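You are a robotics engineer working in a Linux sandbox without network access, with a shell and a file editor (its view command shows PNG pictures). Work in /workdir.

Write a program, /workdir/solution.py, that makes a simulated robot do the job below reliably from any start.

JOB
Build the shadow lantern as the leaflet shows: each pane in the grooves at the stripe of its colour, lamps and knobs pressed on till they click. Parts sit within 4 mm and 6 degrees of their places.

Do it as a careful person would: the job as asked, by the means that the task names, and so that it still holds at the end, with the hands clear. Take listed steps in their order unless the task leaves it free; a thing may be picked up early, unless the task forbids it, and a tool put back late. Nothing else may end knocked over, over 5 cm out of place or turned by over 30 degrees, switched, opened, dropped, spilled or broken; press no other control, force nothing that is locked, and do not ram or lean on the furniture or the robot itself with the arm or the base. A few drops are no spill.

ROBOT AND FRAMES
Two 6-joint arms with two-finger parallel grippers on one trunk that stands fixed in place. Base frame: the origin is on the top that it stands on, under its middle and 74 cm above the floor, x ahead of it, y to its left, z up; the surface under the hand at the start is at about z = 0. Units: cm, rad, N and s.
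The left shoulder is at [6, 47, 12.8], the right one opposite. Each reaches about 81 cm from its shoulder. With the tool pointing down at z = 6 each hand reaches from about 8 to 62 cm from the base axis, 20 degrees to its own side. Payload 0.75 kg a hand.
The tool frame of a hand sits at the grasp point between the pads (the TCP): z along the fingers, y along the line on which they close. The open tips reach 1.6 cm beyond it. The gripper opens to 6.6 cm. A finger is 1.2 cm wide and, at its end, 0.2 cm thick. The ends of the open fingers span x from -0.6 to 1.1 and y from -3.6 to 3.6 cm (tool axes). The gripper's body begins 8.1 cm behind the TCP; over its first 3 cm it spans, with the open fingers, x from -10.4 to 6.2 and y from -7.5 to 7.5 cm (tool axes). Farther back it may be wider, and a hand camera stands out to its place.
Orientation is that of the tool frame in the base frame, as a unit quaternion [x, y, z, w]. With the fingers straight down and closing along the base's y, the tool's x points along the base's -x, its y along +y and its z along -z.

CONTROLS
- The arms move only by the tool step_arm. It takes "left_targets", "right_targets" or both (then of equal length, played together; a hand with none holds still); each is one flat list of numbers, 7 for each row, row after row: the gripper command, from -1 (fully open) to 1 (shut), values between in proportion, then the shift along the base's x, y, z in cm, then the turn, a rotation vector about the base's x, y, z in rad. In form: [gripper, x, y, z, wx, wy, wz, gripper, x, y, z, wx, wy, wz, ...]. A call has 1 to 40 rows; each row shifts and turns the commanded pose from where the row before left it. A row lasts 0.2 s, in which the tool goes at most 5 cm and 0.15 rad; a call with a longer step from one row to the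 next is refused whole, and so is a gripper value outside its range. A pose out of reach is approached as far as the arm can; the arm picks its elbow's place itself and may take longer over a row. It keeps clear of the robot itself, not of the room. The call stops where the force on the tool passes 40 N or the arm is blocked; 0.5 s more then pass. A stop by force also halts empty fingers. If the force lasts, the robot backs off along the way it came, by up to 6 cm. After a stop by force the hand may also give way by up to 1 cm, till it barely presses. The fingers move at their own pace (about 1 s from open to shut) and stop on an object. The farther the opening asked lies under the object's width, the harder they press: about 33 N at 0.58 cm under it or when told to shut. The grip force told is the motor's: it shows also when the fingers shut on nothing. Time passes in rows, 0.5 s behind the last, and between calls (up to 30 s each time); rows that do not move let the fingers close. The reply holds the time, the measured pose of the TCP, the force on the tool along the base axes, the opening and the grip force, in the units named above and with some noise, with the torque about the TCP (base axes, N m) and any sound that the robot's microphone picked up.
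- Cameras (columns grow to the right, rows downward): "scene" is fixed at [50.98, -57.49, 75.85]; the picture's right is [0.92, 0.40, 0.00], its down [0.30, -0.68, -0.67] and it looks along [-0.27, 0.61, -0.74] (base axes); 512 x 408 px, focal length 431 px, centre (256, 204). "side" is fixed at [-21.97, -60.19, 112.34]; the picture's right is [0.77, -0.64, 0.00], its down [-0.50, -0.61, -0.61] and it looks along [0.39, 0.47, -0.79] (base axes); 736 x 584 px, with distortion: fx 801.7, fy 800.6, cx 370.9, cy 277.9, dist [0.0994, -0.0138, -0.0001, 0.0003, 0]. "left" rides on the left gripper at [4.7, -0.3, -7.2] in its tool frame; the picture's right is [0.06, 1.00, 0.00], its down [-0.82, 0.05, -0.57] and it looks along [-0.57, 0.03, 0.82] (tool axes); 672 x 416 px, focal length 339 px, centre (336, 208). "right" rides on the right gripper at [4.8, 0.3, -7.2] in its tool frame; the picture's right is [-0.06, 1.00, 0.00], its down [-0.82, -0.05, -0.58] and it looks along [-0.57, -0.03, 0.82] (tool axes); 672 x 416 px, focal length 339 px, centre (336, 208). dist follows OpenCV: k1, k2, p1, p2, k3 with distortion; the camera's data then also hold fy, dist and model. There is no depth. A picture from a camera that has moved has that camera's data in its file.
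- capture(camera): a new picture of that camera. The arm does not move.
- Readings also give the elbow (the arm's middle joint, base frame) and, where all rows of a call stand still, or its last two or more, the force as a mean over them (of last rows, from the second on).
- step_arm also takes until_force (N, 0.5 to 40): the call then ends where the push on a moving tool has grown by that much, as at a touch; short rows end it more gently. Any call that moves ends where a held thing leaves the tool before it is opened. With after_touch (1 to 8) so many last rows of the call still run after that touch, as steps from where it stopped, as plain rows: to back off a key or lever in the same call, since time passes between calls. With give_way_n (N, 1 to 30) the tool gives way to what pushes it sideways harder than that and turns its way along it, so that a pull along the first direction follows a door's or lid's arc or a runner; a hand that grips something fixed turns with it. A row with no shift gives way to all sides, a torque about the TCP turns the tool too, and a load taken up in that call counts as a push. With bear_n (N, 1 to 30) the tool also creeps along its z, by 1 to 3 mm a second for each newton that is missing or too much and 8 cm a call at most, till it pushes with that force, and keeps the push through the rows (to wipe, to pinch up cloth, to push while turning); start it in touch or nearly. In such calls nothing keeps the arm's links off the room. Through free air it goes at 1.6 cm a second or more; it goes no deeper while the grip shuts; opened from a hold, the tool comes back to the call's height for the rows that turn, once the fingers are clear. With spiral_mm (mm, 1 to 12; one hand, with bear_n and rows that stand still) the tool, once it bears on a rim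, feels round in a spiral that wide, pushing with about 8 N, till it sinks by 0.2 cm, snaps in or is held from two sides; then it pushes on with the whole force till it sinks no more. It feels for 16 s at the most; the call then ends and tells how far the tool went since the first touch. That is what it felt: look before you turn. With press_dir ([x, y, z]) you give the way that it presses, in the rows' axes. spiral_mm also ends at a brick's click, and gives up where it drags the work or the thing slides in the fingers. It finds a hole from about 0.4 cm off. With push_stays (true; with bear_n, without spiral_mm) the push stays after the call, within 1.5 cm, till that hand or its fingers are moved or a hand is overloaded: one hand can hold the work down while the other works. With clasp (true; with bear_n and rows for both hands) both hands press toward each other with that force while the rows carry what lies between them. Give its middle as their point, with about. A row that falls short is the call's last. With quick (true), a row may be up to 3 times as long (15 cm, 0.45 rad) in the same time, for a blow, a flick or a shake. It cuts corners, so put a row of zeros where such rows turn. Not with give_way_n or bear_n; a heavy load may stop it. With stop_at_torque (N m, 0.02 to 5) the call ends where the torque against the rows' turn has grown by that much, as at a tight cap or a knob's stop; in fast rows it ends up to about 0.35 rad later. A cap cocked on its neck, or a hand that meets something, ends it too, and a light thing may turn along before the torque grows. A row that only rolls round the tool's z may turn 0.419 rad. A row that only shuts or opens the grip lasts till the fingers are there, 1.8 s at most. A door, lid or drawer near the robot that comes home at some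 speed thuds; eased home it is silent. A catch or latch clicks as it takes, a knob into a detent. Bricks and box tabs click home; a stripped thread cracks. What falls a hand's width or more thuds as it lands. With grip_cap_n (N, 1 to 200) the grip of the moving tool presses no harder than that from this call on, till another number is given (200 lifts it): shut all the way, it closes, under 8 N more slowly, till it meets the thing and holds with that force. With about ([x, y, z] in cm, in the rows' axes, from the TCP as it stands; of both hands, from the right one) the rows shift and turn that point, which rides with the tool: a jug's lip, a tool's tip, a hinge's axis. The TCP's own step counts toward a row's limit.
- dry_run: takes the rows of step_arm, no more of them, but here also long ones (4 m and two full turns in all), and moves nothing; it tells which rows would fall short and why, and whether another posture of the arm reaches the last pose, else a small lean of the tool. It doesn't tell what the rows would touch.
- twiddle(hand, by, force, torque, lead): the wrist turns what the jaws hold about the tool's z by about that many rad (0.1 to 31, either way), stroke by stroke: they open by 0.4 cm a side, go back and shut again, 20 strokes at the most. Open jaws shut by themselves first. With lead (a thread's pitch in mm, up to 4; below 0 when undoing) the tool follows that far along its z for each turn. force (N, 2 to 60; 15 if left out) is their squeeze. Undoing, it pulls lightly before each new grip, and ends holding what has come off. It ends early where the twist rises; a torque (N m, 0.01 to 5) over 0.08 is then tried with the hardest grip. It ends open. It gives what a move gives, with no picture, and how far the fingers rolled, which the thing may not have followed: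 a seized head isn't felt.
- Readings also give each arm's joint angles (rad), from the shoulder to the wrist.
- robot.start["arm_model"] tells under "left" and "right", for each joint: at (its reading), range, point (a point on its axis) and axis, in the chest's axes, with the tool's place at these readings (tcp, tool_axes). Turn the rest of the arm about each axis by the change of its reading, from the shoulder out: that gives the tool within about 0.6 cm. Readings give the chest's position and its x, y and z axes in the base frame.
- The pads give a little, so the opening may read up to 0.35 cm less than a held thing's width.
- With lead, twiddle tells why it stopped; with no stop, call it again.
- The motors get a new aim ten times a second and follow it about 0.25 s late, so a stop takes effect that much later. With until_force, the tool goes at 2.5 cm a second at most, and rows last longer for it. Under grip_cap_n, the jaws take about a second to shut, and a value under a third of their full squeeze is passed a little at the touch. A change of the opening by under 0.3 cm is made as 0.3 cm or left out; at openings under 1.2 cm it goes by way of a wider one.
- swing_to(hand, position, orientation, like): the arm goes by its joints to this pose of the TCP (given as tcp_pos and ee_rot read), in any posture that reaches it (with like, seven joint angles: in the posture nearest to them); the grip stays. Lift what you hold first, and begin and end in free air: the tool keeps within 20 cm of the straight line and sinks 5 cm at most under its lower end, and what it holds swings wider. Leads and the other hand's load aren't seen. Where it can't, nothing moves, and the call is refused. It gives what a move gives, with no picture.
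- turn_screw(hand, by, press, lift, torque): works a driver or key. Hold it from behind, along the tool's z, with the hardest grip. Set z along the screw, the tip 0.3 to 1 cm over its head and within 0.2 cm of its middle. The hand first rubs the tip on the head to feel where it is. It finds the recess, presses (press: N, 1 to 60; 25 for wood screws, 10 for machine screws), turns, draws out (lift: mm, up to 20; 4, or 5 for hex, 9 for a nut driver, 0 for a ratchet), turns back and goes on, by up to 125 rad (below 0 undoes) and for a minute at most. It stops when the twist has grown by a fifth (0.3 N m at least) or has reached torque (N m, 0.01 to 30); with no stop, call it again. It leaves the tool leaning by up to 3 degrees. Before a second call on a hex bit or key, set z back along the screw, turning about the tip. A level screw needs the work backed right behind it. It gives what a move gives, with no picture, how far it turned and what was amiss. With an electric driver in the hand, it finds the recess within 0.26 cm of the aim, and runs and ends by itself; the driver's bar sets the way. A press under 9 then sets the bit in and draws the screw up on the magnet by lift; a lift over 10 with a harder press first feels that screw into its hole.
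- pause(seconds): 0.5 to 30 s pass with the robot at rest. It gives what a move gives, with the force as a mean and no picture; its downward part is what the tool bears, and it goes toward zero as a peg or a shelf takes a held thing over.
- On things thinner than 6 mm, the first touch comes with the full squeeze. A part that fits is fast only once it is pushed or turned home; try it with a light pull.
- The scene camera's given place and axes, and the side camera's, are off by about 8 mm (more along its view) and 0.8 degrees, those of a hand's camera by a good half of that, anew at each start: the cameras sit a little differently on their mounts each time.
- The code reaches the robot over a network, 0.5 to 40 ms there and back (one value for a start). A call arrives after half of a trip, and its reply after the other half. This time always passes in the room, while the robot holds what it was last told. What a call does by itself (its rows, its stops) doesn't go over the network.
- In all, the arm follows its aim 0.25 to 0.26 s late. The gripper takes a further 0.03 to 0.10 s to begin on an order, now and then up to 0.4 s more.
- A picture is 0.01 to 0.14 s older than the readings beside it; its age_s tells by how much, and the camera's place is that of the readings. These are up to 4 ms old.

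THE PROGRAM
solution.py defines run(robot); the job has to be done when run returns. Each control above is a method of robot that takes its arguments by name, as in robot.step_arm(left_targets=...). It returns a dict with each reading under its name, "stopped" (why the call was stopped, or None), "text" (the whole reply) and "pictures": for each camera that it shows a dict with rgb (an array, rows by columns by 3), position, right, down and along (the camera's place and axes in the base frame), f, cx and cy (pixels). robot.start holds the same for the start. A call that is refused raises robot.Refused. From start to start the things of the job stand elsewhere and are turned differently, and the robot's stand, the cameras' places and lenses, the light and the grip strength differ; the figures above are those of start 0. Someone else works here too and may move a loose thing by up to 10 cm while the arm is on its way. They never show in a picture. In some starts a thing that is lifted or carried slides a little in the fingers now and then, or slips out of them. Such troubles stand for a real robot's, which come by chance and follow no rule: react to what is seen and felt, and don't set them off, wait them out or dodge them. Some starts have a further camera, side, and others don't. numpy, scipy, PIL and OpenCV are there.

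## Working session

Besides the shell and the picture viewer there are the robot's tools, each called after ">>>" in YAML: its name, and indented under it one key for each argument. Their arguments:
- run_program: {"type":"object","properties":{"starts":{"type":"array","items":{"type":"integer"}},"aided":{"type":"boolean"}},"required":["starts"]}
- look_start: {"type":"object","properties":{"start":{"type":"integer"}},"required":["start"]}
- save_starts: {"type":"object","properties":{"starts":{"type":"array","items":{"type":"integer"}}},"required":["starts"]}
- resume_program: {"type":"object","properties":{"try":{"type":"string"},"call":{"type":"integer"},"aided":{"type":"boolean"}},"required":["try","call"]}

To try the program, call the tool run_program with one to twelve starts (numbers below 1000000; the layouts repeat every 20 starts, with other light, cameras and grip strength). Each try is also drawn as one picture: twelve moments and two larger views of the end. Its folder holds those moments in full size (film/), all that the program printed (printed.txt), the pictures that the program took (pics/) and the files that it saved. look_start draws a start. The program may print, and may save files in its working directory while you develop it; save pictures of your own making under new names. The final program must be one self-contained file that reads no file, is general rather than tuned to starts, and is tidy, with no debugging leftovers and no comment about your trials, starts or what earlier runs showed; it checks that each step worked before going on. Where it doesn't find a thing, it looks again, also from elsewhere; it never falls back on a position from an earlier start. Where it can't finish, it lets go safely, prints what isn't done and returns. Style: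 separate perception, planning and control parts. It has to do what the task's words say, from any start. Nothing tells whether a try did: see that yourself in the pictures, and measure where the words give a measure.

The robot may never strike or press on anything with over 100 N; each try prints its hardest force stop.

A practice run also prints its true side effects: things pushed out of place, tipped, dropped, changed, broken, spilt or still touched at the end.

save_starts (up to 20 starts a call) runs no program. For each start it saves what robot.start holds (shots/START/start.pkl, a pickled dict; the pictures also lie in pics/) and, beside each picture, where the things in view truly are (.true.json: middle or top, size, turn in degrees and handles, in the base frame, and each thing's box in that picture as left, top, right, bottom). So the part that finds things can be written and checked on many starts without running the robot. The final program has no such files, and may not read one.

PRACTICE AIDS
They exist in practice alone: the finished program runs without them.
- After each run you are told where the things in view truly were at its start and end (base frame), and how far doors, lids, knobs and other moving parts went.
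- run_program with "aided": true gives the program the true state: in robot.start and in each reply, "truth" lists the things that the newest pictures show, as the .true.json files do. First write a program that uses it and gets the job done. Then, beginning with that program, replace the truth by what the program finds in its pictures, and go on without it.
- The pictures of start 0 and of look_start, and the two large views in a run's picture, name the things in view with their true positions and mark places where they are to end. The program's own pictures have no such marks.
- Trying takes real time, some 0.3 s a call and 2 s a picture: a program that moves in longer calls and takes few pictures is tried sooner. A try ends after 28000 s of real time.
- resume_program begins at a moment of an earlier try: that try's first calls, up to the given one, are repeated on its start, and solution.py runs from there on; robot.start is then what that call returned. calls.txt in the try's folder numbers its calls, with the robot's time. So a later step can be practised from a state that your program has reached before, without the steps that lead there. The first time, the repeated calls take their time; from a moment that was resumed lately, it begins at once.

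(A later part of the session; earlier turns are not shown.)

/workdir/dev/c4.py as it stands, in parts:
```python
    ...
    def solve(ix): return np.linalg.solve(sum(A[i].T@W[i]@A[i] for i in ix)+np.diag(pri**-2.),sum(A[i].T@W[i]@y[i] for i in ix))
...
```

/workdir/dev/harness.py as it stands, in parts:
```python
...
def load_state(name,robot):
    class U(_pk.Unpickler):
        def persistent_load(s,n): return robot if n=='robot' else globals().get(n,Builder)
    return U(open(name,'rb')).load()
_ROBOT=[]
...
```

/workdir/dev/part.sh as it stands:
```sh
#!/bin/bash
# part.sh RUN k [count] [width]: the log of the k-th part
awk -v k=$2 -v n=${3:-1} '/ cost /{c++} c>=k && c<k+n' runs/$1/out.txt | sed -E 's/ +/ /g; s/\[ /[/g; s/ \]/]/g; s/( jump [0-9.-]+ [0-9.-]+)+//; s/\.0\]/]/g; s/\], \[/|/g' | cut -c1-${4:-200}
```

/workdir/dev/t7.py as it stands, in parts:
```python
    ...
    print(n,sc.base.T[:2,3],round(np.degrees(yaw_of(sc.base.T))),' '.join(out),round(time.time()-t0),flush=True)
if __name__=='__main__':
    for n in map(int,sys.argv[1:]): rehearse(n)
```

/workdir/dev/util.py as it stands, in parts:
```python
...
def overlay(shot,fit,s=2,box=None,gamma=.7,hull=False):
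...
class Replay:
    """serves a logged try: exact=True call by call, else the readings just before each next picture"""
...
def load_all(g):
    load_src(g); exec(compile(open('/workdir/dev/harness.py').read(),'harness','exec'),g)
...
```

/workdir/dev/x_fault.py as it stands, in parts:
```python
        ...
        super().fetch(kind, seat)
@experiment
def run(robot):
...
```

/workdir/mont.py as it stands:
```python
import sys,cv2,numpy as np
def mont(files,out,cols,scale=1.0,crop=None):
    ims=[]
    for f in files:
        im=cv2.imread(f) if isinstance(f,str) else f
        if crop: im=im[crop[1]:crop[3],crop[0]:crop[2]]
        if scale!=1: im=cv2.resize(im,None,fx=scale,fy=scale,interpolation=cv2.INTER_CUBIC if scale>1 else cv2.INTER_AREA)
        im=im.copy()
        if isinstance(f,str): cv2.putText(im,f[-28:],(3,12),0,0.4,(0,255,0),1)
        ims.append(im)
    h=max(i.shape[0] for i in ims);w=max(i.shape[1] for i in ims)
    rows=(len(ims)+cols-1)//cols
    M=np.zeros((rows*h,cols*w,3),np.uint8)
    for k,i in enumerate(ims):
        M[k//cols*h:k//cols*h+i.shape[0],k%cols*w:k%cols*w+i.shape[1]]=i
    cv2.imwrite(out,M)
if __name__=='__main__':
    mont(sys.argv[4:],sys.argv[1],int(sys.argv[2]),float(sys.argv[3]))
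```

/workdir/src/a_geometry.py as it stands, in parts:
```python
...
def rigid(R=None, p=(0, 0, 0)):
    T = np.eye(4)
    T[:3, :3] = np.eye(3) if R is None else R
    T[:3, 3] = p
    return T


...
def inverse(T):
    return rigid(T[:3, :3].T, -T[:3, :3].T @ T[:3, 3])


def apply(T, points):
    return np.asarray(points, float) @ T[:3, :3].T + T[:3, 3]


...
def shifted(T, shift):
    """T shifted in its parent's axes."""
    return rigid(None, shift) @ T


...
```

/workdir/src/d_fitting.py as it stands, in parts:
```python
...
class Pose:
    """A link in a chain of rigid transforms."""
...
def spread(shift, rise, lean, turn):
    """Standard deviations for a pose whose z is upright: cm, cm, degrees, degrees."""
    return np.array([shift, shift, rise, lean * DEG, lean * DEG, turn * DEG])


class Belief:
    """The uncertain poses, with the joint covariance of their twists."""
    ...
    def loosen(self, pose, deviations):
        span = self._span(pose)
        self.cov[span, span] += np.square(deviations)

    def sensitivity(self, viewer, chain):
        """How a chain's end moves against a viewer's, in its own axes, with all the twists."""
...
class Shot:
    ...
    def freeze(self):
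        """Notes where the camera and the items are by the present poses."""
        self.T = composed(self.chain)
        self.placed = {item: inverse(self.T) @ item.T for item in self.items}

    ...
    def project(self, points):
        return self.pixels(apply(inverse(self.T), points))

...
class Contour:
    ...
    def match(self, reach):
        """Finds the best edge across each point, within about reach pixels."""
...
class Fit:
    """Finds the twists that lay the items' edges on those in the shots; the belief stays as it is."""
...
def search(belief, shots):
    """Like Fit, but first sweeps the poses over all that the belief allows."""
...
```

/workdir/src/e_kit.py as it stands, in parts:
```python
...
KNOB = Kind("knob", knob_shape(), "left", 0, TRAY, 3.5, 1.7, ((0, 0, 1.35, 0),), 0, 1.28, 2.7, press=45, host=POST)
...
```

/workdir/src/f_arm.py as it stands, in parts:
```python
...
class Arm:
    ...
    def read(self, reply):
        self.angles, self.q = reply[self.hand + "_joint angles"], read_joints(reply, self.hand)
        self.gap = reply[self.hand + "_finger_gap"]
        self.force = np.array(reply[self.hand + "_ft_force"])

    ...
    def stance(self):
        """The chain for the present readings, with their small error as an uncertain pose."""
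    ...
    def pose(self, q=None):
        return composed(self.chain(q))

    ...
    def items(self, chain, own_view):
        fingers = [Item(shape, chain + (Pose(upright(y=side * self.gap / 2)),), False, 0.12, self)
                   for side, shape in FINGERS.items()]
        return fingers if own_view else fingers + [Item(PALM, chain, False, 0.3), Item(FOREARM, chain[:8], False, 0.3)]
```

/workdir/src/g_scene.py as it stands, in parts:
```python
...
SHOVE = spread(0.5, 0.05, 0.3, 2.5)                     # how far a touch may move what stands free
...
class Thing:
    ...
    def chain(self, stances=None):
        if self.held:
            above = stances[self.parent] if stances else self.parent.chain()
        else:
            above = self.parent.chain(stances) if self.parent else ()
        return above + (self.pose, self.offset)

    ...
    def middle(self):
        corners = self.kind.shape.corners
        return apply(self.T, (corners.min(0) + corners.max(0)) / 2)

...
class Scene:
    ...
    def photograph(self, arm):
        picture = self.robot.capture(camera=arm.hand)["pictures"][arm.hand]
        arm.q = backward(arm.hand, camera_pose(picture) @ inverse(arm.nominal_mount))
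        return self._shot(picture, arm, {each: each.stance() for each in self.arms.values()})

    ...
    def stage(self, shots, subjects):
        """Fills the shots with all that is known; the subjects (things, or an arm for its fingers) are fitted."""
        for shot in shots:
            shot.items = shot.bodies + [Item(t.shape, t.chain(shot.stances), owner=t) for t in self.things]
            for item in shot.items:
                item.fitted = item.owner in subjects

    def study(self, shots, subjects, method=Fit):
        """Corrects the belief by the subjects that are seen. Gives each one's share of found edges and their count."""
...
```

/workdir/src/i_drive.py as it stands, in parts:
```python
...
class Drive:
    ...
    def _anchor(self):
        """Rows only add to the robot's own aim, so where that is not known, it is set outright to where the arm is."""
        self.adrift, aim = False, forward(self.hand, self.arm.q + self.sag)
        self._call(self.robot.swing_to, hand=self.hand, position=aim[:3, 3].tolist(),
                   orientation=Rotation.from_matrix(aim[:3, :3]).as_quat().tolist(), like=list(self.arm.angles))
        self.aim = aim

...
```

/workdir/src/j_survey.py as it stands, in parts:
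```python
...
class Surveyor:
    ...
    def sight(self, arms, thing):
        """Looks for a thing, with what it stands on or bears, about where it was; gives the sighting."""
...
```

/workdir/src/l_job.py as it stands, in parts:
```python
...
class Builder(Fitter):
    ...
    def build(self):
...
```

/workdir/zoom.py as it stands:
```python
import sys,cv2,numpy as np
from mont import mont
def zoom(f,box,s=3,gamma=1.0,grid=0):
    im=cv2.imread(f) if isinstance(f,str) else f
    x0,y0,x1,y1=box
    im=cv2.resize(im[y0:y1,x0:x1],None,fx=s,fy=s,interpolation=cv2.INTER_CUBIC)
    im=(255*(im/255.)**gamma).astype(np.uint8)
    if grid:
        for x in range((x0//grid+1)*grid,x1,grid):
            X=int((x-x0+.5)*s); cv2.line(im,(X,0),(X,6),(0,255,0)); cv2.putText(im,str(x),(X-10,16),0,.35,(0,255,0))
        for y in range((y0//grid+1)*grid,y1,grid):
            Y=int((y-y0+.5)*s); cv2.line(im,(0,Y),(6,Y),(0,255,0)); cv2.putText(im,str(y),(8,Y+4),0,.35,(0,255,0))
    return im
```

```bash
cd /workdir; cat dev/v4.py dev/v5.py dev/tt.py dev/ev.py; ls runs/033_start612/pics | tail -60 | head -30
```

```text
from v1 import *
# v4.py n half z RUN:CALL... : crops scaled to a half width in cm
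ims=[]
for a in sys.argv[4:]:
    run,call=a.split(':'); job,plan,shots=shots_at(run,int(call),int(sys.argv[1])); sc=job.scene
    sc.stage(shots,job.subjects(plan)); fit=Fit(sc.belief,shots,(2,)); sc.belief.revert()
    for s in shots:
        s.freeze(); p=apply(plan.part.T,float(sys.argv[3])*UP); half=min(200,s.focal*float(sys.argv[2])/np.linalg.norm(p-s.T[:3,3]))
        ims.append(cv2.resize(crop(s,fit,p,half,250/half),(500,500)))
mont(ims,'v/a.png',3)
from v1 import *
# v5.py n half z RUN:CALL... : raw crops, no overlay
ims=[]
for a in sys.argv[4:]:
    run,call=a.split(':'); job,plan,shots=shots_at(run,int(call),int(sys.argv[1])); sc=job.scene
    for s in shots:
        s.freeze(); p=apply(plan.part.T,float(sys.argv[3])*UP); half=min(200,s.focal*float(sys.argv[2])/np.linalg.norm(p-s.T[:3,3]))
        ims.append(cv2.resize(crop(s,[],p,half,330/half),(660,660)))
mont(ims,'v/a.png',2)
# tt.py RUN first last name [name...]: changes of the truth over calls
import sys,pickle,glob,numpy as np
st,log=pickle.load(open(glob.glob(f'/workdir/runs/{sys.argv[1]}')[0]+'/log.pkl','rb'))
a,b=int(sys.argv[2]),int(sys.argv[3]); seen=set(); first=True
for n,name,kw,r in log:
    if n>b: break
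    out=[]
    for t in r.get('truth') or []:
        if any(x in t['name'] for x in sys.argv[4:]):
            k=(t['name'],tuple(t['centre']),t['yaw'],t['tilt'])
            if k not in seen: out.append(f"{t['name'].split()[0][:3]}{t['name'].split()[-1][:4]} {t['centre']} y{t['yaw']} t{t['tilt']}")
            seen.add(k)
    if out and n>=a: print(n,name[:4],'; '.join(out))
# ev.py TAG "python patch" kinds runs... : replays the looks of each part from the state before it; error against the truth
from util import *; load_all(globals())
import io,contextlib,time
tag,patch,kinds=sys.argv[1:4]; exec(patch,globals()); out=[]
class Still:
    def __getattr__(s,n): return lambda *a,**k: None
for run in sys.argv[4:]:
    r=Replay(run); text=open(f'runs/{run}/out.txt').read(); marks=[(m.group(1),int(m.group(2)),m.start()) for m in re.finditer(r'== (over|done) call (\d+)',text)]
    for (w0,c0,p0),(w1,c1,p1) in zip(marks,marks[1:]):
        if (w0,w1)!=('done','over') or '!!' in text[p0:p1] or text[p0:p1].count(' spot ')!=2: continue
        j1,pl1=load_state(f'runs/{run}/s{c1}.pkl',r)
        if kinds!='all' and pl1.part.kind.name.split()[-1] not in kinds.split(','): continue
        job,_=load_state(f'runs/{run}/s{c0}.pkl',r); sc=job.scene; arm=sc.arms[pl1.arm.hand]; part=sc.things[j1.scene.things.index(pl1.part)]
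        plan=Plan(arm,part,pl1.turn,pl1.pinch,pl1.seat,0,0); n=0; buf=io.StringIO(); kind=part.kind
        with contextlib.redirect_stdout(buf):
          for i in range(c0,c1):
            _,name,kw,rep=r.log[i]
            if name=='step_arm':
                for a in sc.arms.values(): a.read(rep)
                t=kw.get(arm.hand+'_targets',[])
                if len(t)==7 and t[0]==1: job.grasped(plan)
                continue
            r.k=i; cam=sc.arms[kw['camera']]
            if n==0: job.sight([arm],part)
            elif n==1: job.sight([cam],sc.base)
            else:
                if n==2: sc.belief.loosen(part.pose,.5*kind.grip_doubt); sc.belief.loosen(sc.base.pose,spread(.05,0,0,.3))
                job.look(plan,[cam])
            n+=1
        T=r.log[c1-1][3]['truth']; near=lambda nm,p:min((t for t in T if nm in t['name']),key=lambda t:np.linalg.norm(np.array(t['centre'])-p),default=None)
        tp=near(kind.name.split()[-1],part.middle); hosts=hosts_of(sc,kind,plan.seat) or [sc.base]; th=[near(h.kind.name,h.middle) for h in hosts]
        if tp is None or any(t is None or np.linalg.norm(t['centre']-h.middle)>2 for t,h in zip(th,hosts)) or np.linalg.norm(tp['centre']-part.middle)>2: continue
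        e=10*((part.middle-np.mean([h.middle for h in hosts],0))-(tp['centre']-np.mean([t['centre'] for t in th],0)))
        g=[99]*buf.getvalue().count('jump!'); sco=0
        out.append((run,c1,kind.name.split()[-1],e,misgiving(sc,plan),g,sco,job.off(plan),buf.getvalue()))
pickle.dump(out,open(f'/tmp/ev_{tag}.pkl','wb'))
903_right.json
903_right.png
905_left.json
905_left.png
906_right.json
906_right.png
908_left.json
908_left.png
910_left.json
910_left.png
912_right.json
912_right.png
914_right.json
914_right.png
915_right.json
915_right.png
931_right.json
931_right.png
934_left.json
934_left.png
936_left.json
936_left.png
938_left.json
938_left.png
942_left.json
942_left.png
956_right.json
956_right.png
959_left.json
959_left.png
```

```bash
cd /workdir; ls runs/033_start612/pics | grep png | awk -F_ '$1>=775 && $1<=830' | tr '\n' ' '; dev/p - <<'EOF'
import cv2,glob,numpy as np
fs=[f for f in sorted(glob.glob('/workdir/runs/033_start612/pics/*_left.png')) if 775<=int(f.split('/')[-1].split('_')[0])<=805]
print(fs)
ims=[cv2.imread(f) for f in fs][:6]
while len(ims)%2: ims.append(0*ims[0])
cv2.imwrite('/workdir/v/a.png',np.vstack([np.hstack(ims[i:i+2]) for i in range(0,len(ims),2)]))
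EOF
```

```text
797_left.png 798_right.png 802_left.png 808_right.png 810_left.png 812_left.png 814_right.png 829_left.png 830_right.png ['/workdir/runs/033_start612/pics/797_left.png', '/workdir/runs/033_start612/pics/802_left.png']
```

View /workdir/v/a.png

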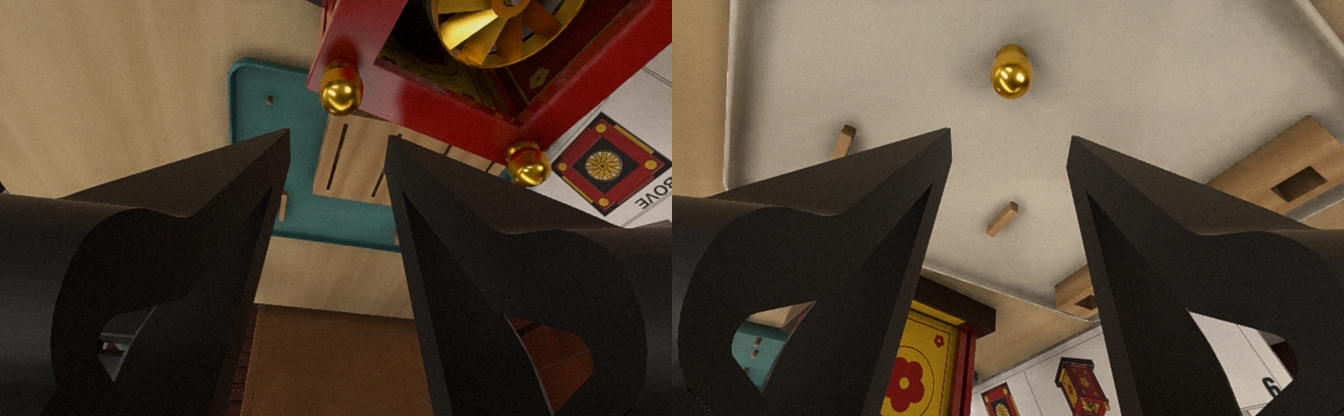

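```bash
cd /workdir; cat dev/util.py; cat dev/t2.py; cat dev/evs.py
```

```text
import sys,glob,json,pickle,re,os
import numpy as np, cv2
np.set_printoptions(linewidth=200,suppress=True,precision=3)
sys.path[:0]=['/workdir/dev','/workdir']
from mont import mont
from zoom import zoom
def load_src(g,upto='z'):
    for f in sorted(glob.glob('/workdir/src/*.py')):
        if os.path.basename(f)[0]<=upto: exec(compile(open(f).read(),f,'exec'),g)
def picfile(f):
    j=json.load(open(f[:-4]+'.json')); j['rgb']=cv2.imread(f)[...,::-1]; return j
def camT(p):
    R=np.array([p['right'],p['down'],p['along']]).T; u,_,v=np.linalg.svd(R); T=np.eye(4); T[:3,:3]=u@v; T[:3,3]=p['position']; return T
def sub(f,a,b,n=1):
    s=open(f).read(); assert a in s,(f,a); open(f,'w').write(s.replace(a,b) if n==0 else s.replace(a,b,n))
def overlay(shot,fit,s=2,box=None,gamma=.7,hull=False):
    im=cv2.resize(shot.rgb[...,::-1].astype(np.uint8),None,fx=s,fy=s,interpolation=cv2.INTER_CUBIC); im=(255*(im/255.)**gamma).astype(np.uint8)
    for c in (fit.contours if hasattr(fit,'contours') else fit):
        if c.shot is not shot: continue
        T=shot.placed[c.item]; px=shot.pixels(c.points@T[:3,:3].T+T[:3,3])
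        for u,h in zip(px,c.hits()):
            cv2.circle(im,(int((u[0]+.5)*s*8-4),int((u[1]+.5)*s*8-4)),7,(0,255,0) if h>.3 else (255,0,255),-1,cv2.LINE_AA,3)
    if box is not None: im=im[max(0,int(box[1]*s)):int(box[3]*s),max(0,int(box[0]*s)):int(box[2]*s)]
    return im
class Replay:
    """serves a logged try: exact=True call by call, else the readings just before each next picture"""
    Refused=Exception
    def __init__(s,run,exact=False,first=0):
        s.dir=glob.glob(f'/workdir/runs/{run}')[0]; s.start,s.log=pickle.load(open(s.dir+'/log.pkl','rb')); s.k=first; s.exact=exact
        s.files=sorted(f for f in glob.glob(s.dir+'/pics/*.png') if not os.path.basename(f).startswith('000_')); s.files.sort(key=lambda f:int(os.path.basename(f).split('_')[0]))
        caps=[i for i,e in enumerate(s.log) if e[1]=='capture']; s.file=dict(zip(caps,s.files[len(s.files)-len(caps):])); s.truth=s.start.get('truth')
    def nextcap(s):
        while s.log[s.k][1]!='capture': s.k+=1
    def step_arm(s,**kw):
        if s.exact: s.k+=1; return s.log[s.k-1][3]
        j=s.k
        while j<len(s.log) and s.log[j][1]!='capture': j+=1
        while s.log[j-1][1]=='capture': j-=1
        return s.log[j-1][3]
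    def capture(s,camera):
        s.nextcap(); rep=s.log[s.k][3]; assert camera in rep['pictures'],('camera differs',s.k)
        p=dict(rep['pictures'][camera]); p['rgb']=cv2.imread(s.file[s.k])[...,::-1]; s.k+=1; s.lastfile=s.file[s.k-1]
        return dict(rep,pictures={camera:p})
def load_all(g):
    load_src(g); exec(compile(open('/workdir/dev/harness.py').read(),'harness','exec'),g)
def plot(panels,out='v/a.png',cols=3,W=440,H=340):
    """panels: list of (title,[(x,y,line),...])"""
    ims=[]; C=[(0,0,220),(220,0,0),(0,150,0),(0,150,220),(200,0,200),(0,0,0),(150,150,0)]
    for title,series in panels:
        im=np.full((H,W,3),255,np.uint8); X=np.concatenate([np.ravel(s[0]) for s in series]); Y=np.concatenate([np.ravel(s[1]) for s in series])
        lo=np.array([X.min(),Y.min()],float); hi=np.array([X.max(),Y.max()],float); m=(hi-lo)*.04+1e-9; lo-=m; hi+=m
        f=lambda x,y:(int(40+(x-lo[0])/(hi[0]-lo[0])*(W-45)),int(H-20-(y-lo[1])/(hi[1]-lo[1])*(H-35)))
        for k in (0,1):
            st=10**np.floor(np.log10((hi[k]-lo[k])/2.5)); st*=1 if (hi[k]-lo[k])/st<10 else 2 if (hi[k]-lo[k])/st<18 else 5
            for v in np.arange(np.ceil(lo[k]/st),hi[k]/st)*st:
                a,b=(f(v,lo[1]),f(v,hi[1])) if k==0 else (f(lo[0],v),f(hi[0],v)); cv2.line(im,a,b,(225,225,225))
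                cv2.putText(im,'%g'%round(v,6),(a[0]-10,H-5) if k==0 else (0,a[1]+4),0,.38,(0,0,0))
        for s,c in zip(series,C*9):
            P=[f(x,y) for x,y in zip(np.ravel(s[0]),np.ravel(s[1]))]
            for p in P: cv2.circle(im,p,2,c,-1)
            if len(s)>2 and s[2]:
                for p,q in zip(P,P[1:]): cv2.line(im,p,q,c,1,cv2.LINE_AA)
        cv2.putText(im,title,(45,12),0,.45,(0,0,0)); ims.append(im)
    mont(ims,out,cols)
def fused(rep,h,g):
    T=g['read_pose'](rep,h); j=np.delete(rep[h+'_joint angles'],2)*((-1,1,1,-1,1,-1) if h=='left' else 1); F=g['forward'](h,j); J=g['jacobian'](h,j,F[:3,3])
    w=np.array([100]*3+[1000]*3); r=np.r_[T[:3,3]-F[:3,3],g['rotvec'](T[:3,:3]@F[:3,:3].T)]
    A=J*w[:,None]; return j+np.linalg.solve(A.T@A+np.eye(6)/.00055**2,A.T@(r*w))
def between(f,a,b,new):
    s=open(f).read(); i=s.index(a); j=s.index(b,i) if b else len(s); open(f,'w').write(s[:i]+new+s[j:])
SRC={c:(glob.glob(f'/workdir/src/{c}_*.py') or [None])[0] for c in 'abcdefghijkl'}
from util import *; load_all(globals())
import time
r=Replay(sys.argv[1]); t=time.time()
job=Surveyor(r)
try: job.survey()
except Exception as e: import traceback; traceback.print_exc()
for th in job.scene.things: print(th.kind.name, th.middle.round(2), round(np.degrees(yaw_of(th.T)),1))
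print(time.time()-t)
import sys,pickle,glob,numpy as np
for tag in sys.argv[1:]:
    o=sum((pickle.load(open(f,'rb')) for f in glob.glob(f'/tmp/ev_{tag}_*.pkl')),[]); s=f'{tag:8s}'
    for k in ('lamp','spindle','drum','wheel','post','pane','frame','knob',None):
        v=[x for x in o if k in (None,x[2])]
        if v: e=np.array([np.hypot(*x[3][:2]) for x in v]); s+=f' {(k or "all")[:4]}({len(v)}) {np.sqrt((e**2).mean()):.2f}/{e.max():.1f} j{sum(g>7 for x in v for g in x[5])}'
    print(s,'score %.0f'%sum(x[6] for x in o))
```

```bash
cd /workdir; cat > dev/rp.py <<'EOF'
# rp.py RUN [patch]: exact replay of a logged try with the sources in SRCDIR; logs the strain of each accepted fit
from util import *
import io,contextlib,time,inspect as _insp
src=os.environ.get('SRCDIR','src')
for f in sorted(glob.glob(f'/workdir/{src}/*.py')): exec(compile(open(f).read(),f,'exec'),globals())
exec(compile(open('/workdir/dev/harness.py').read(),'harness','exec'),globals())
exec(open('/workdir/dev/x_fault.py').read().split('@experiment')[0],globals())
class Exact(Replay):
    n=0; first=0; clock=0
    def _next(s,name):
        e=s.log[s.k]; assert e[1]==name,(s.k,e[1],name); s.k+=1; s.n=s.k; s.truth=e[3].get('truth') or s.truth; return e[3]
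    def step_arm(s,**kw): return s._next('step_arm')
    def swing_to(s,**kw): return s._next('swing_to')
    def capture(s,camera):
        assert s.log[s.k][1]=='capture',s.k
        r=Replay.capture(s,camera); s.n=s.k; s.truth=r.get('truth') or s.truth; return r
class Refused(Exception): pass
Exact.Refused=Refused
def mark(*a): pass
rec=[]; _acc=Belief.accept
def accept(self,fit):
    fr=[f.function for f in _insp.stack()[1:6]]; n=14*6+12
    arm=np.r_[0:96]; t=fit.twists[arm]; a=t@np.linalg.solve(self.cov[np.ix_(arm,arm)],t)
    rec.append((robot.n,fr[1],fr[2],fit.strain,a,sum(len(c) for c in fit.contours),sorted({getattr(getattr(c.item.owner,'kind',None),'name','arm') for c in fit.contours}))); _acc(self,fit)
Belief.accept=accept
if __name__=='__main__':
  for run_ in sys.argv[1:]:
    robot=Exact(run_); _ROBOT[:]=[robot]; rec.clear(); t=time.time(); buf=io.StringIO()
    try:
        with contextlib.redirect_stdout(buf): (Faulty if 'FAULT' in open(f'runs/{run_}/out.txt').read() else Builder)(robot).build()
    except BaseException as e: print('ended',repr(e))
    print(run_,robot.k,len(robot.log),time.time()-t); pickle.dump(rec,open(f'/tmp/rp_{run_}.pkl','wb'))
EOF
cp -r src src_old5
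(dev/p dev/rp.py 033_start602 033_start604 033_start612 & dev/p dev/rp.py 033_start606 033_start609 033_start615; wait) 2>&1 | tail
```

```text
Still running in the background as job /tmp/bash_jobs.1000/222d78dfcf3b (pid 5326).
```

```bash
cd /workdir; cat /tmp/bash_jobs.1000/222d78dfcf3b/stdout; dev/p - <<'EOF'
import pickle,glob,numpy as np
np.set_printoptions(linewidth=200,suppress=True,precision=1)
A=[]
for f in sorted(glob.glob('/tmp/rp_033*.pkl')):
    r=pickle.load(open(f,'rb')); A+=[(f[-7:-4],)+x for x in r]
for who in sorted({x[3] for x in A}):
    v=np.array([(x[4],x[5]) for x in A if x[3]==who]); print(who,len(v),'strain pct 50/90/97/99',np.percentile(v[:,0],[50,90,97,99]),'arm',np.percentile(v[:,1],[50,90,97,99]))
for x in A:
    if x[4]>45 or x[5]>25: print(x[0],x[1],x[2],x[3],'%.0f arm %.0f'%(x[4],x[5]),x[6],','.join(n[:3] for n in x[7]))
EOF
```

```text
033_start602 808 808 223.40059065818787
033_start604 1013 1013 220.22421073913574
033_start612 957 957 303.6658968925476
033_start606 918 918 278.5998511314392
033_start609 957 957 394.87730288505554
033_start615 904 904 390.79910111427307
bring 225 strain pct 50/90/97/99 [ 0.8  3.4  6.5 25.7] arm [0.2 1.3 3.3 4.5]
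confirm 96 strain pct 50/90/97/99 [ 6.7 12.9 15.8 19. ] arm [1.8 4.6 6.7 8.2]
find_base 6 strain pct 50/90/97/99 [2.7 4.2 4.7 4.8] arm [1.5 2.2 2.3 2.3]
find_stand 18 strain pct 50/90/97/99 [ 3.8  9.7 10.9 11. ] arm [2.3 6.7 8.2 8.5]
inspect 110 strain pct 50/90/97/99 [ 2.3 12.  18.1 20. ] arm [ 0.3  5.8 10.1 11.7]
keep_in_sight 108 strain pct 50/90/97/99 [ 1.8  7.9 12.  15.1] arm [0.5 2.4 5.6 6. ]
observe 331 strain pct 50/90/97/99 [ 1.3  5.2  9.5 13. ] arm [0.5 2.  3.7 6.4]
regroup 13 strain pct 50/90/97/99 [0.7 3.  4.2 4.6] arm [0.  0.2 1.  1.4]
relocate 35 strain pct 50/90/97/99 [ 0.9 10.1 65.3 82.4] arm [ 0.3  3.4 29.4 44.4]
scan 72 strain pct 50/90/97/99 [0.6 2.5 3.4 4.3] arm [0.1 0.9 1.3 1.7]
seek 35 strain pct 50/90/97/99 [ 0.4  4.9  8.8 13. ] arm [0.1 0.6 1.  1.5]
survey 66 strain pct 50/90/97/99 [0.6 2.8 4.1 4.9] arm [0.5 2.6 3.7 4.7]
take 101 strain pct 50/90/97/99 [ 1.1  4.7 12.7 21.9] arm [0.4 1.4 2.5 4.1]
602 200 sight bring 62 arm 3 379 bas,lam,spi
604 730 find relocate 91 arm 30 1189 top
609 453 find relocate 66 arm 52 2154 pan
```

```bash
cd /workdir; dev/p - <<'EOF'
import pickle,glob,numpy as np
for run,a,b in (('612',775,830),('609',867,900),('604',30,80)):
  for x in pickle.load(open(f'/tmp/rp_033_start{run}.pkl','rb')):
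    if a<=x[0]<=b: print(run,x[0],x[1],x[2],'%.0f arm %.0f'%(x[3],x[4]),x[5],','.join(n[:3] for n in x[6]))
EOF
cat > /tmp/a.py <<'EOF'
from util import *; load_all(globals())
r=Replay('033_start612'); job,plan=load_state('runs/033_start612/s775.pkl',r); sc=job.scene
print([ (t.kind.name,t.middle.round(1)) for t in sc.things if t.kind is KNOB])
part=[t for t in sc.things if t.kind is KNOB and not t.mounted]
part=min(part,key=lambda t:np.linalg.norm(t.middle-(18.9,26.5,1.6)))
part.pose.T=part.pose.mean=shifted(part.pose.T,np.array([16.668,28.829,1.605])-part.middle)
ims=[]; arm=sc.arms['left']
for i in range(775,800):
    _,name,kw,rep=r.log[i]
    if name!='capture':
        for a in sc.arms.values(): a.read(rep)
        continue
    if kw['camera']!='left': continue
    r.k=i; sc.belief.loosen(part.pose, spread(0.15, 0.03, 0.2, 0.6)); shots=[sc.photograph(arm)]
    found=sc.study(shots,[part],partial(search_with_jumps,{part.pose:SHOVE})); print(i,found[part],part.middle)
    sc.stage(shots,[part]); fit=Fit(sc.belief,shots,(2,)); s=shots[0]; s.freeze(); p=s.project(part.middle)
    ims.append(cv2.resize(overlay(s,fit,3,(max(0,p[0]-70),max(0,p[1]-70),max(0,p[0]-70)+140,max(0,p[1]-70)+140)),(420,420)))
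mont(ims,'v/a.png',3)
EOF
dev/p /tmp/a.py
```

```text
612 775 sight confirm 10 arm 4 731 kno,pos,red,spi,top,van,yel
612 783 sight inspect 7 arm 6 27 kno
612 785 sight inspect 2 arm 2 25 kno
612 798 sight inspect 3 arm 0 849 bas,kno,pos,red,spi,top,van,yel
612 801 sight inspect 10 arm 8 30 kno
612 808 sight inspect 1 arm 1 30 kno
612 815 sight bring 1 arm 0 562 bas,kno,pos,red,spi,top,van,yel
612 817 look bring 12 arm 10 186 bas,pos
612 819 look observe 3 arm 0 177 bas,kno,pos
612 821 look observe 3 arm 3 60 pos
612 823 look observe 1 arm 1 61 pos
612 825 look observe 1 arm 0 64 pos
609 867 sight confirm 9 arm 1 877 bas,dru,kno,pos,red,spi,top,van,yel
609 884 sight inspect 4 arm 1 715 bas,kno,pos,red,spi,top,van,yel
609 891 sight inspect 8 arm 7 22 kno
604 38 find find_stand 4 arm 2 2966 pos
604 38 find_stand scan 1 arm 0 2314 pos
604 38 find scan 2 arm 1 946 top
604 38 find scan 0 arm 0 130 kno
604 38 find scan 1 arm 0 137 kno
604 38 find scan 0 arm 0 122 kno
604 38 find scan 0 arm 0 114 kno
604 42 sight take 0 arm 0 46 lam
604 47 sight bring 2 arm 1 301 bas
604 49 look bring 3 arm 1 268 bas,lam
604 51 look observe 0 arm 0 265 bas,lam
604 53 look observe 2 arm 1 477 bas,lam
604 55 look observe 5 arm 0 445 bas,lam
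604 72 sight confirm 1 arm 0 813 bas,lam
604 80 sight inspect 12 arm 10 34 lam
[('knob', array([34.5, -0.1, 15.4])), ('knob', array([32.5, -9.8, 15.4])), ('knob', array([22.9, -7.8, 15.4])), ('knob', array([18.8, 26.5,  1.6]))]
      jump -1/10778 (np.float64(0.2702925760796378), 44) [16.668 28.829  1.605]
      jump -1/9780 (np.float64(0.46536945153413145), 29) [16.668 28.829  1.605]
782 (np.float64(0.9655172413793104), 29) [16.792 28.606  1.609]
      jump -0/8784 (np.float64(0.4827178481966257), 25) [16.792 28.606  1.609]
```

View /workdir/v/a.png

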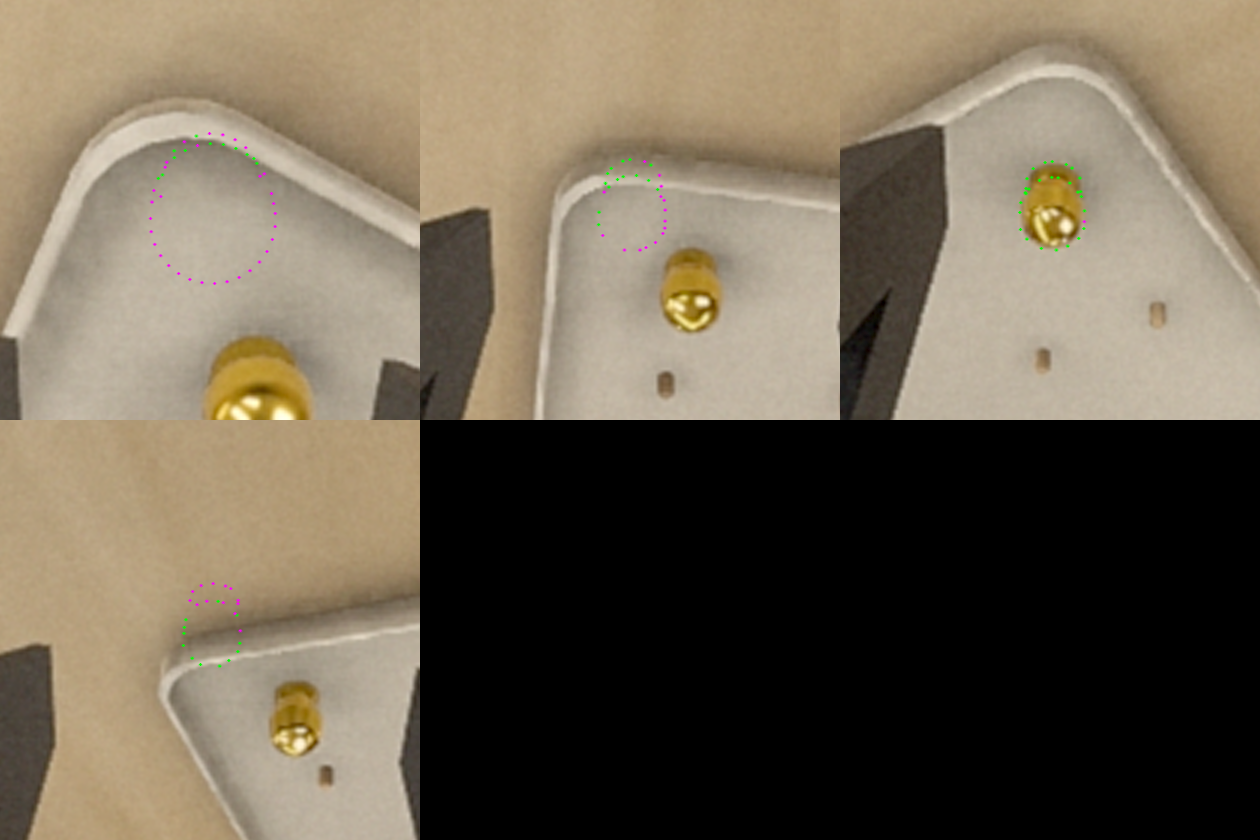

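```bash
cd /workdir; dev/p - <<'EOF'
import re,glob,numpy as np,collections
np.set_printoptions(linewidth=200,suppress=True,precision=2)
S=collections.defaultdict(list); fb=[]
for f in sorted(glob.glob('runs/03[0-3]*/out.txt')+glob.glob('runs/029*/out.txt')):
    L=open(f).read().split('\n')
    for i,l in enumerate(L):
        m=re.match(r'(.*) (left|right) tilt \d+ cost',l)
        if not m or 'FAULT' in L[i-1]: continue
        j=i+1; sp=[]
        while ' spot ' in L[j] or 'no way' in L[j]:
            if ' spot ' in L[j]: sp.append(L[j])
            j+=1
        if not sp: continue
        v=eval(re.search(r'(\[\[.*\]\])',sp[0]).group(1)); k=m.group(1).split()[-1]
        if len(sp)>1: fb.append((f[5:17],k,[re.search(r'(\[\[.*\]\])',s).group(1)[:60] for s in sp[:2]]))
        else: S[k].append(v[0] if len(v)==1 else (pooled:=np.average([a for a,b in v],weights=[b+1e-9 for a,b in v]),sum(b for a,b in v)))
for k,v in S.items(): v=np.array(v); print(k,len(v),'share',np.sort(v[:,0])[:8],np.median(v[:,0]),'pts',np.percentile(v[:,1],[0,5,50]))
for x in fb: print(x)
EOF
cat > /tmp/b.py <<'EOF'
from util import *; load_all(globals())
import io,contextlib
out=[]
for run in sys.argv[1:]:
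    r=Replay(run); text=open(f'runs/{run}/out.txt').read(); marks=[(m.group(1),int(m.group(2)),m.start()) for m in re.finditer(r'== (over|done) call (\d+)',text)]
    for (w0,c0,p0),(w1,c1,p1) in zip(marks,marks[1:]):
        if (w0,w1)!=('done','over') or '!!' in text[p0:p1]: continue
        j1,pl1=load_state(f'runs/{run}/s{c1}.pkl',r); job,_=load_state(f'runs/{run}/s{c0}.pkl',r); sc=job.scene; arm=sc.arms[pl1.arm.hand]; part=sc.things[j1.scene.things.index(pl1.part)]
        for i in range(c0,c1):
            _,name,kw,rep=r.log[i]
            if name=='capture': break
            for a in sc.arms.values(): a.read(rep)
        r.k=i; g=pl1.pinch[:3,3]*(0,0,1); rel=lambda:apply(inverse(arm.pose())@part.T,g); a=rel()
        S=sc.belief.sensitivity(arm.stance(),part.chain()+(Pose(rigid(None,g)),))[:3]; sd=np.sqrt(np.diag(S@sc.belief.cov@S.T))
        with contextlib.redirect_stdout(io.StringIO()): s=job.sight([arm],part)
        d=arm.pose()[:3,:3]@(rel()-a); out.append((part.kind.name.split()[-1],np.hypot(*d[:2]),abs(d[2]),np.hypot(*sd[:2]),sd[2],*s))
import collections
for k in ('lamp','spindle','drum','wheel','post','pane','frame','knob'):
    v=np.array([o[1:] for o in out if o[0]==k]); print(k,len(v),'xy',np.percentile(v[:,0],[50,90,100]).round(2),'z',np.percentile(v[:,1],[50,100]).round(2),'sd',np.median(v[:,2:4],0).round(2),'share',np.sort(v[:,4])[:4].round(2),'pts',np.sort(v[:,5])[:3])
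EOF
dev/p /tmp/b.py 030_start402 030_start407 030_start413 030_start418 030_start410 030_start414 & dev/p /tmp/b.py 032_start501 032_start503 032_start505 032_start508 032_start510 032_start511 032_start514 032_start516 032_start517 032_start519 > /tmp/b2.txt; wait; cat /tmp/b2.txt
```

```text
lamp 56 share [0.87 0.89 0.92 0.93 0.93 0.93 0.93 0.94] 0.98 pts [43. 44. 47.]
spindle 29 share [0.78 0.79 0.8  0.81 0.85 0.86 0.87 0.87] 0.9125641025649343 pts [75.  77.4 85. ]
drum 27 share [0.89 0.92 0.93 0.93 0.93 0.94 0.94 0.95] 0.96 pts [123.  128.9 162. ]
wheel 32 share [0.71 0.78 0.79 0.79 0.79 0.8  0.8  0.8 ] 0.86 pts [ 99.  103.1 110. ]
post 100 share [0.72 0.76 0.91 0.91 0.91 0.91 0.91 0.91] 0.9646158361859332 pts [102.  118.6 193. ]
pane 98 share [0.9  0.93 0.93 0.93 0.94 0.95 0.95 0.95] 0.9911561965632119 pts [113.   119.85 274.5 ]
frame 25 share [0.92 0.92 0.92 0.92 0.94 0.94 0.95 0.95] 0.96 pts [172.  177.8 207. ]
knob 88 share [0.71 0.72 0.75 0.76 0.77 0.77 0.78 0.78] 0.85 pts [24. 43. 46.]
('029_start321', 'frame', ['[[0.38, 234.0]]', '[[0.8, 241.0]]'])
('030_start403', 'pane', ['[[1.0, 13.0], [0.99, 96.0], [0.91, 116.0], [0.4, 36.0], [0.9', '[[1.0, 57.0], [0.96, 122.0], [1.0, 35.0], [0.98, 124.0], [0.'])
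('030_start416', 'knob', ['[[0.49, 49.0]]', '[[0.48, 30.0]]'])
('030_start416', 'knob', ['[[0.48, 51.0]]', '[[0.63, 30.0]]'])
('030_start417', 'knob', ['[[0.47, 50.0]]', '[[0.48, 32.0]]'])
('030_start417', 'knob', ['[[0.49, 52.0]]', '[[0.56, 31.0]]'])
('030_start417', 'knob', ['[[0.35, 51.0]]', '[[0.66, 31.0]]'])
('030_start417', 'knob', ['[[0.43, 47.0]]', '[[0.5, 30.0]]'])
('030_start417', 'knob', ['[[0.51, 52.0]]', '[[0.58, 31.0]]'])
('030_start417', 'knob', ['[[0.43, 51.0]]', '[[0.64, 31.0]]'])
('032_start503', 'pane', ['[[0.0, 0.0], [0.35, 66.0], [0.89, 109.0], [0.99, 100.0], [1.', '[[0.99, 84.0], [0.86, 113.0], [0.94, 48.0], [0.85, 27.0], [0'])
('032_start517', 'wheel', ['[[1.0, 210.0], [0.0, 0.0], [0.95, 51.0], [0.35, 115.0], [0.0', '[[0.98, 244.0], [0.0, 0.0], [0.84, 115.0], [0.33, 71.0], [0.'])
('032_start517', 'wheel', ['[[0.99, 183.0], [0.0, 0.0], [0.96, 32.0], [0.42, 110.0], [0.', '[[0.99, 233.0], [0.0, 0.0], [0.78, 123.0], [0.37, 71.0], [0.'])
('032_start517', 'wheel', ['[[0.99, 176.0], [0.0, 0.0], [0.99, 29.0], [0.47, 110.0], [0.', '[[0.98, 233.0], [0.0, 0.0], [0.8, 123.0], [0.46, 71.0], [0.0'])
('032_start517', 'wheel', ['[[0.99, 176.0], [0.0, 0.0], [0.93, 27.0], [0.45, 110.0], [0.', '[[0.99, 234.0], [0.0, 0.0], [0.81, 124.0], [0.39, 71.0], [0.'])
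('032_start517', 'wheel', ['[[0.99, 184.0], [0.0, 0.0], [0.97, 30.0], [0.39, 110.0], [0.', '[[0.99, 236.0], [0.0, 0.0], [0.82, 119.0], [0.4, 71.0], [0.0'])
('033_start612', 'knob', ['[[0.45, 44.0]]', '[[0.83, 30.0]]'])
('033_start612', 'knob', ['[[0.0, 0.0], [0.59, 33.0], [0.4, 40.0], [1.0, 6.0], [0.36, 4', '[[0.0, 0.0], [0.0, 0.0], [0.69, 13.0], [1.0, 4.0], [0.72, 25'])
('033_start612', 'knob', ['[[0.0, 0.0], [0.79, 52.0], [0.78, 32.0], [0.67, 6.0], [0.59,', '[[0.0, 0.0], [0.0, 0.0], [0.71, 14.0], [0.0, 0.0], [0.66, 37'])
('033_start615', 'lamp', ['[[0.04, 50.0]]', '[[0.13, 31.0]]'])
('033_start615', 'post', ['[[0.0, 6.0], [0.0, 111.0], [0.0, 0.0], [0.0, 0.0]]', '[[0.25, 26.0], [0.01, 74.0], [0.94, 131.0], [0.94, 55.0]]'])
('033_start615', 'knob', ['[[0.15, 46.0]]', '[[0.19, 31.0]]'])
lamp 6 xy [0.15 0.25 0.29] z [0.03 0.04] sd [0.32 0.16] share [0.91 0.95 0.98 0.98] pts [44. 46. 47.]
spindle 6 xy [0.1  0.26 0.29] z [0.03 0.04] sd [0.28 0.15] share [0.82 0.84 0.89 0.91] pts [56. 58. 60.]
drum 6 xy [0.09 0.27 0.31] z [0.03 0.09] sd [0.3  0.14] share [0.89 0.95 0.96 0.97] pts [123. 132. 145.]
wheel 6 xy [0.14 0.27 0.28] z [0.04 0.07] sd [0.34 0.15] share [0.81 0.81 0.86 0.87] pts [140. 146. 146.]
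post 24 xy [0.09 0.19 0.21] z [0.03 0.1 ] sd [0.3  0.19] share [0.91 0.92 0.93 0.93] pts [82. 86. 87.]
pane 24 xy [0.16 0.39 0.44] z [0.07 0.15] sd [0.31 0.19] share [0.87 0.89 0.94 0.94] pts [32. 38. 38.]
frame 6 xy [0.1  0.17 0.2 ] z [0.05 0.11] sd [0.36 0.19] share [0.92 0.93 0.97 0.97] pts [191. 193. 198.]
knob 24 xy [0.13 0.28 0.36] z [0.06 0.14] sd [0.38 0.21] share [0.79 0.79 0.8  0.81] pts [43. 44. 44.]
lamp 10 xy [0.1  0.21 0.23] z [0.04 0.06] sd [0.38 0.18] share [0.93 0.95 0.96 0.96] pts [44. 45. 45.]
spindle 10 xy [0.14 0.25 0.28] z [0.05 0.1 ] sd [0.37 0.2 ] share [0.84 0.87 0.88 0.88] pts [57. 60. 61.]
drum 10 xy [0.1  0.21 0.26] z [0.06 0.13] sd [0.38 0.21] share [0.93 0.93 0.94 0.95] pts [127. 131. 137.]
wheel 10 xy [0.1  0.19 0.2 ] z [0.05 0.33] sd [0.4  0.18] share [0.72 0.78 0.82 0.83] pts [135. 143. 144.]
post 36 xy [0.16 0.26 0.31] z [0.07 0.25] sd [0.39 0.21] share [0.86 0.88 0.88 0.9 ] pts [76. 84. 84.]
pane 36 xy [0.19 0.33 0.48] z [0.06 0.31] sd [0.45 0.25] share [0.35 0.86 0.88 0.93] pts [31. 34. 37.]
frame 8 xy [0.17 0.28 0.33] z [0.05 0.15] sd [0.52 0.25] share [0.92 0.92 0.96 0.97] pts [175. 196. 196.]
knob 35 xy [0.15 0.22 0.41] z [0.04 0.15] sd [0.48 0.24] share [0.78 0.8  0.8  0.8 ] pts [42. 43. 43.]
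```

```bash
cd /workdir; dev/p - <<'EOF'
import pickle,glob,numpy as np,os
np.set_printoptions(linewidth=200,suppress=True,precision=1)
n=0
for f in sorted(glob.glob('runs/0*/log.pkl')):
    if int(f[5:8])<20: continue
    try: st,log=pickle.load(open(f,'rb'))
    except Exception as e: continue
    n+=1
    for i,(k,name,kw,r) in enumerate(log):
        t=r.get('text','')
        if 'left the tool' in t or 'thud' in t or 'slid' in t or 'slip' in t:
            h='left' if 'left_targets' in kw else 'right'; rows=np.reshape(kw.get(h+'_targets',[0]*7),(-1,7))
            j=max([j for j in range(i) if log[j][1]=='step_arm' and len(log[j][2].get(h+'_targets',[]))==7 and log[j][2][h+'_targets'][0]==1] or [0])
            print(f[5:17],k,h,'since grip',i-j,'rows',len(rows),'tcp',r[h+'_tcp_pos'],'at grip',log[j][3][h+'_tcp_pos'],'gap',log[j][3][h+'_finger_gap'],r[h+'_finger_gap'],[l[:32] for l in t.split('\n') if 'left the' in l or 'heard' in l])
print(n)
EOF
```

```text
027_start300 572 left since grip 28 rows 8 tcp [34.4, -9.56, 18.73] at grip [17.88, 22.32, 3.18] gap 1.4 0.0 ['stopped in row 6 (left hand): th']
027_start303 296 right since grip 1 rows 7 tcp [23.98, -28.41, 3.93] at grip [23.92, -28.44, 2.3] gap 5.8 5.39 ['stopped in row 4 (right hand): t']
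029_start321 513 left since grip 1 rows 7 tcp [19.16, 12.43, 5.44] at grip [19.12, 12.37, 3.12] gap 2.07 0.0 ['stopped in row 6 (left hand): th']
033_start604 700 left since grip 3 rows 28 tcp [26.1, 19.63, 25.58] at grip [29.19, 12.36, 2.87] gap 2.07 0.0 ['stopped in row 10 (left hand): t']
033_start612 862 left since grip 49 rows 5 tcp [24.63, 1.37, 17.32] at grip [17.25, 25.95, 3.57] gap 1.43 0.0 ['stopped in row 5 (left hand): th']
033_start612 890 left since grip 2 rows 1 tcp [24.81, 0.2, 17.39] at grip [24.81, 0.17, 17.23] gap 0.0 2.7 ['heard: thud']
53
```

```bash
cd /workdir; tail -12 runs/033_start604/out.txt | sed -E 's/ +/ /g' | cut -c1-160; echo; grep -n "knob \[" runs/033_start609/out.txt | tail -42 | head -42 | awk '{printf "%s | ", $0} END{print ""}' | sed -E 's/ +/ /g; s/[0-9]+: knob//g' | cut -c1-1500; dev/p - <<'EOF'
import re,glob,collections,pickle,numpy as np
np.set_printoptions(linewidth=200,suppress=True,precision=2)
C=collections.defaultdict(list)
for f in sorted(glob.glob('runs/03[0-3]*/out.txt')+glob.glob('runs/029*/out.txt')):
    t=open(f).read()
    for blk in re.split(r'\n(?=[a-z ]+ (?:left|right) tilt \d+ cost)',t)[1:]:
        C[blk.split(' tilt')[0].split()[-2]].append(blk.count('peck '))
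for k,v in C.items(): print(k,sorted(collections.Counter(v).items()))
st,log=pickle.load(open('runs/033_start609/log.pkl','rb'))
for n in (925,926): r=log[n-1][3]; print(n,log[n-1][1],r['left_tcp_pos'],r['left_joint angles'],r['left_elbow'],r['right_tcp_pos'],r['right_elbow'])
EOF
bash dev/part.sh 033_start606 3 1 130 | grep -E "peck|sink|look" | sed -E 's/( hover \[[^]]*\])+//' | sed -n '6,46p'
```

```text
Setback: a pose is beyond the left arm's reach.
!! a pose is beyond the left arm's reach call 996
 jump 2/52 spot right base [[1.0, 167.0], [0.0, 0.0], [0.94, 17.0], [0.99, 9.0], [1.0, 103.0], [0.83, 6.0], [0.8, 66.0], [0.0, 0.0], [0.0, 0.0], [0.95, 45.0], [
 look left [[0.89, 28.0]] doubt 0.716 grip [-0.791 0. 0.514 0.023 -0.127 -0.01 ] off [-101.8 289.1 80.9 -188.3 -23.3 -75.4]
 jump 0/40 jump 3/39 jump 1/39 spot right base [[0.99, 117.0], [0.5, 6.0], [0.72, 7.0], [0.0, 0.0], [1.0, 62.0], [0.75, 4.0], [0.72, 31.0], [0.0, 0.0], [0.0, 0.
 look left [[0.94, 27.0], [0.0, 0.0], [0.62, 11.0]] doubt 0.374 grip [-0.81 -0.004 0.568 0.025 -0.136 -0.011] off [ 2.5 -0.4 1.7 0.1 -7.2 -1.7]
Setback: a straight move is beyond the left arm's reach.
!! a straight move is beyond the left arm's reach call 1008
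Setback: a straight move is beyond the left arm's reach.
!! a straight move is beyond the left arm's reach call 1009
Not finished: the knob could not be seated. Still to be seated: knob, knob, knob, knob.
Setback: a straight move is beyond the left arm's reach.

 [26.5 25. ] 0.26 0.36 142 |  [23.5 21.7] 0.61 0.95 20 |  [23.5 22.9] 0.37 1.0 20 |  [23.2 20.5] 0.35 0.85 20 |  [13.3 40. ] 0.29 0.39 15 |  [11.5 38.2] 0.27 0.54 15 |  [12.4 39.1] 0.27 0.36 16 |  [15.1 40.6] 0.26 0.41 16 |  [24.1 24.1] 0.25 0.65 18 |  [11.5 39.7] 0.22 0.43 16 |  [11.5 37. ] 0.22 0.36 18 |  [12.4 40.6] 0.22 0.47 15 |  [13.3 38.5] 0.18 0.45 16 |  [23.5 22.3] 0.62 0.86 21 |  [23.5 22.3] 0.61 0.86 21 |  [23.5 22. ] 0.6 0.85 20 |  [23.5 22. ] 0.6 0.85 20 |  [23.8 22.3] 0.57 0.67 19 |  [23.5 22. ] 0.55 0.8 20 |  [23.8 22. ] 0.54 0.6 20 |  [23.8 22.3] 0.5 0.41 22 |  [23.5 22.3] 0.49 0.73 22 |  [23.8 22. ] 0.47 0.48 21 |  [23.8 22. ] 0.46 0.64 19 |  [23.5 22.3] 0.46 0.61 19 |  [ 6.2 37.1] 0.37 0.53 26 |  [ 4.7 38. ] 0.37 0.42 27 |  [ 3.5 38.9] 0.34 0.49 27 |  [ 7.4 37.7] 0.31 0.47 27 |  [26.3 23.9] 0.31 0.42 112 |  [29.9 9.5] 0.29 0.46 67 |  [ 5.6 36.2] 0.28 0.56 26 |  [22.4 26.9] 0.27 0.41 133 |  [23. 10.7] 0.25 0.43 68 |  [29. 10.1] 0.25 0.33 64 |  [21.8 11. ] 0.25 0.43 63 |  [22.4 8.6] 0.24 0.41 77 |  [ 4.1 37.1] 0.44 0.52 29 |  [ 3.8 37.4] 0.44 0.5 28 |  [ 3.8 37.4] 0.43 0.48 28 |  [ 4.4 37.1] 0.41 0.48 30 |  [ 5.6 35.9] 0.39 0.69 29 | 
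lamp [(0, 5), (1, 42), (2, 7), (3, 6), (4, 3), (5, 2)]
spindle [(0, 2), (1, 24), (2, 1), (3, 3), (4, 1), (14, 1)]
drum [(0, 2), (1, 22), (2, 4), (3, 1), (4, 1), (7, 1), (16, 1)]
wheel [(0, 8), (1, 22), (2, 5), (3, 1), (5, 1), (9, 1)]
post [(0, 1), (1, 81), (2, 18), (3, 3), (4, 3), (5, 3), (6, 1), (9, 1), (17, 2)]
pane [(0, 3), (1, 97), (2, 3), (3, 3), (10, 1), (16, 1), (17, 2)]
frame [(0, 2), (1, 22), (2, 3)]
knob [(0, 14), (1, 88), (2, 2), (3, 1), (4, 1), (8, 1), (33, 1)]
925 step_arm [14.2, 18.61, 25.59] [1.22, -0.522, 0.0, 2.049, 0.115, 1.129, -0.033] [2.58, 56.21, 41.81] [13.06, -29.33, 25.78] [-0.61, -64.71, 36.92]
926 step_arm [11.46, 42.21, 17.91] [-0.244, -1.047, 0.0, 2.491, 0.312, 1.824, -2.22] [-16.28, 41.39, 32.98] [13.06, -29.34, 25.78] [-0.6, -64.7, 36.8]
```

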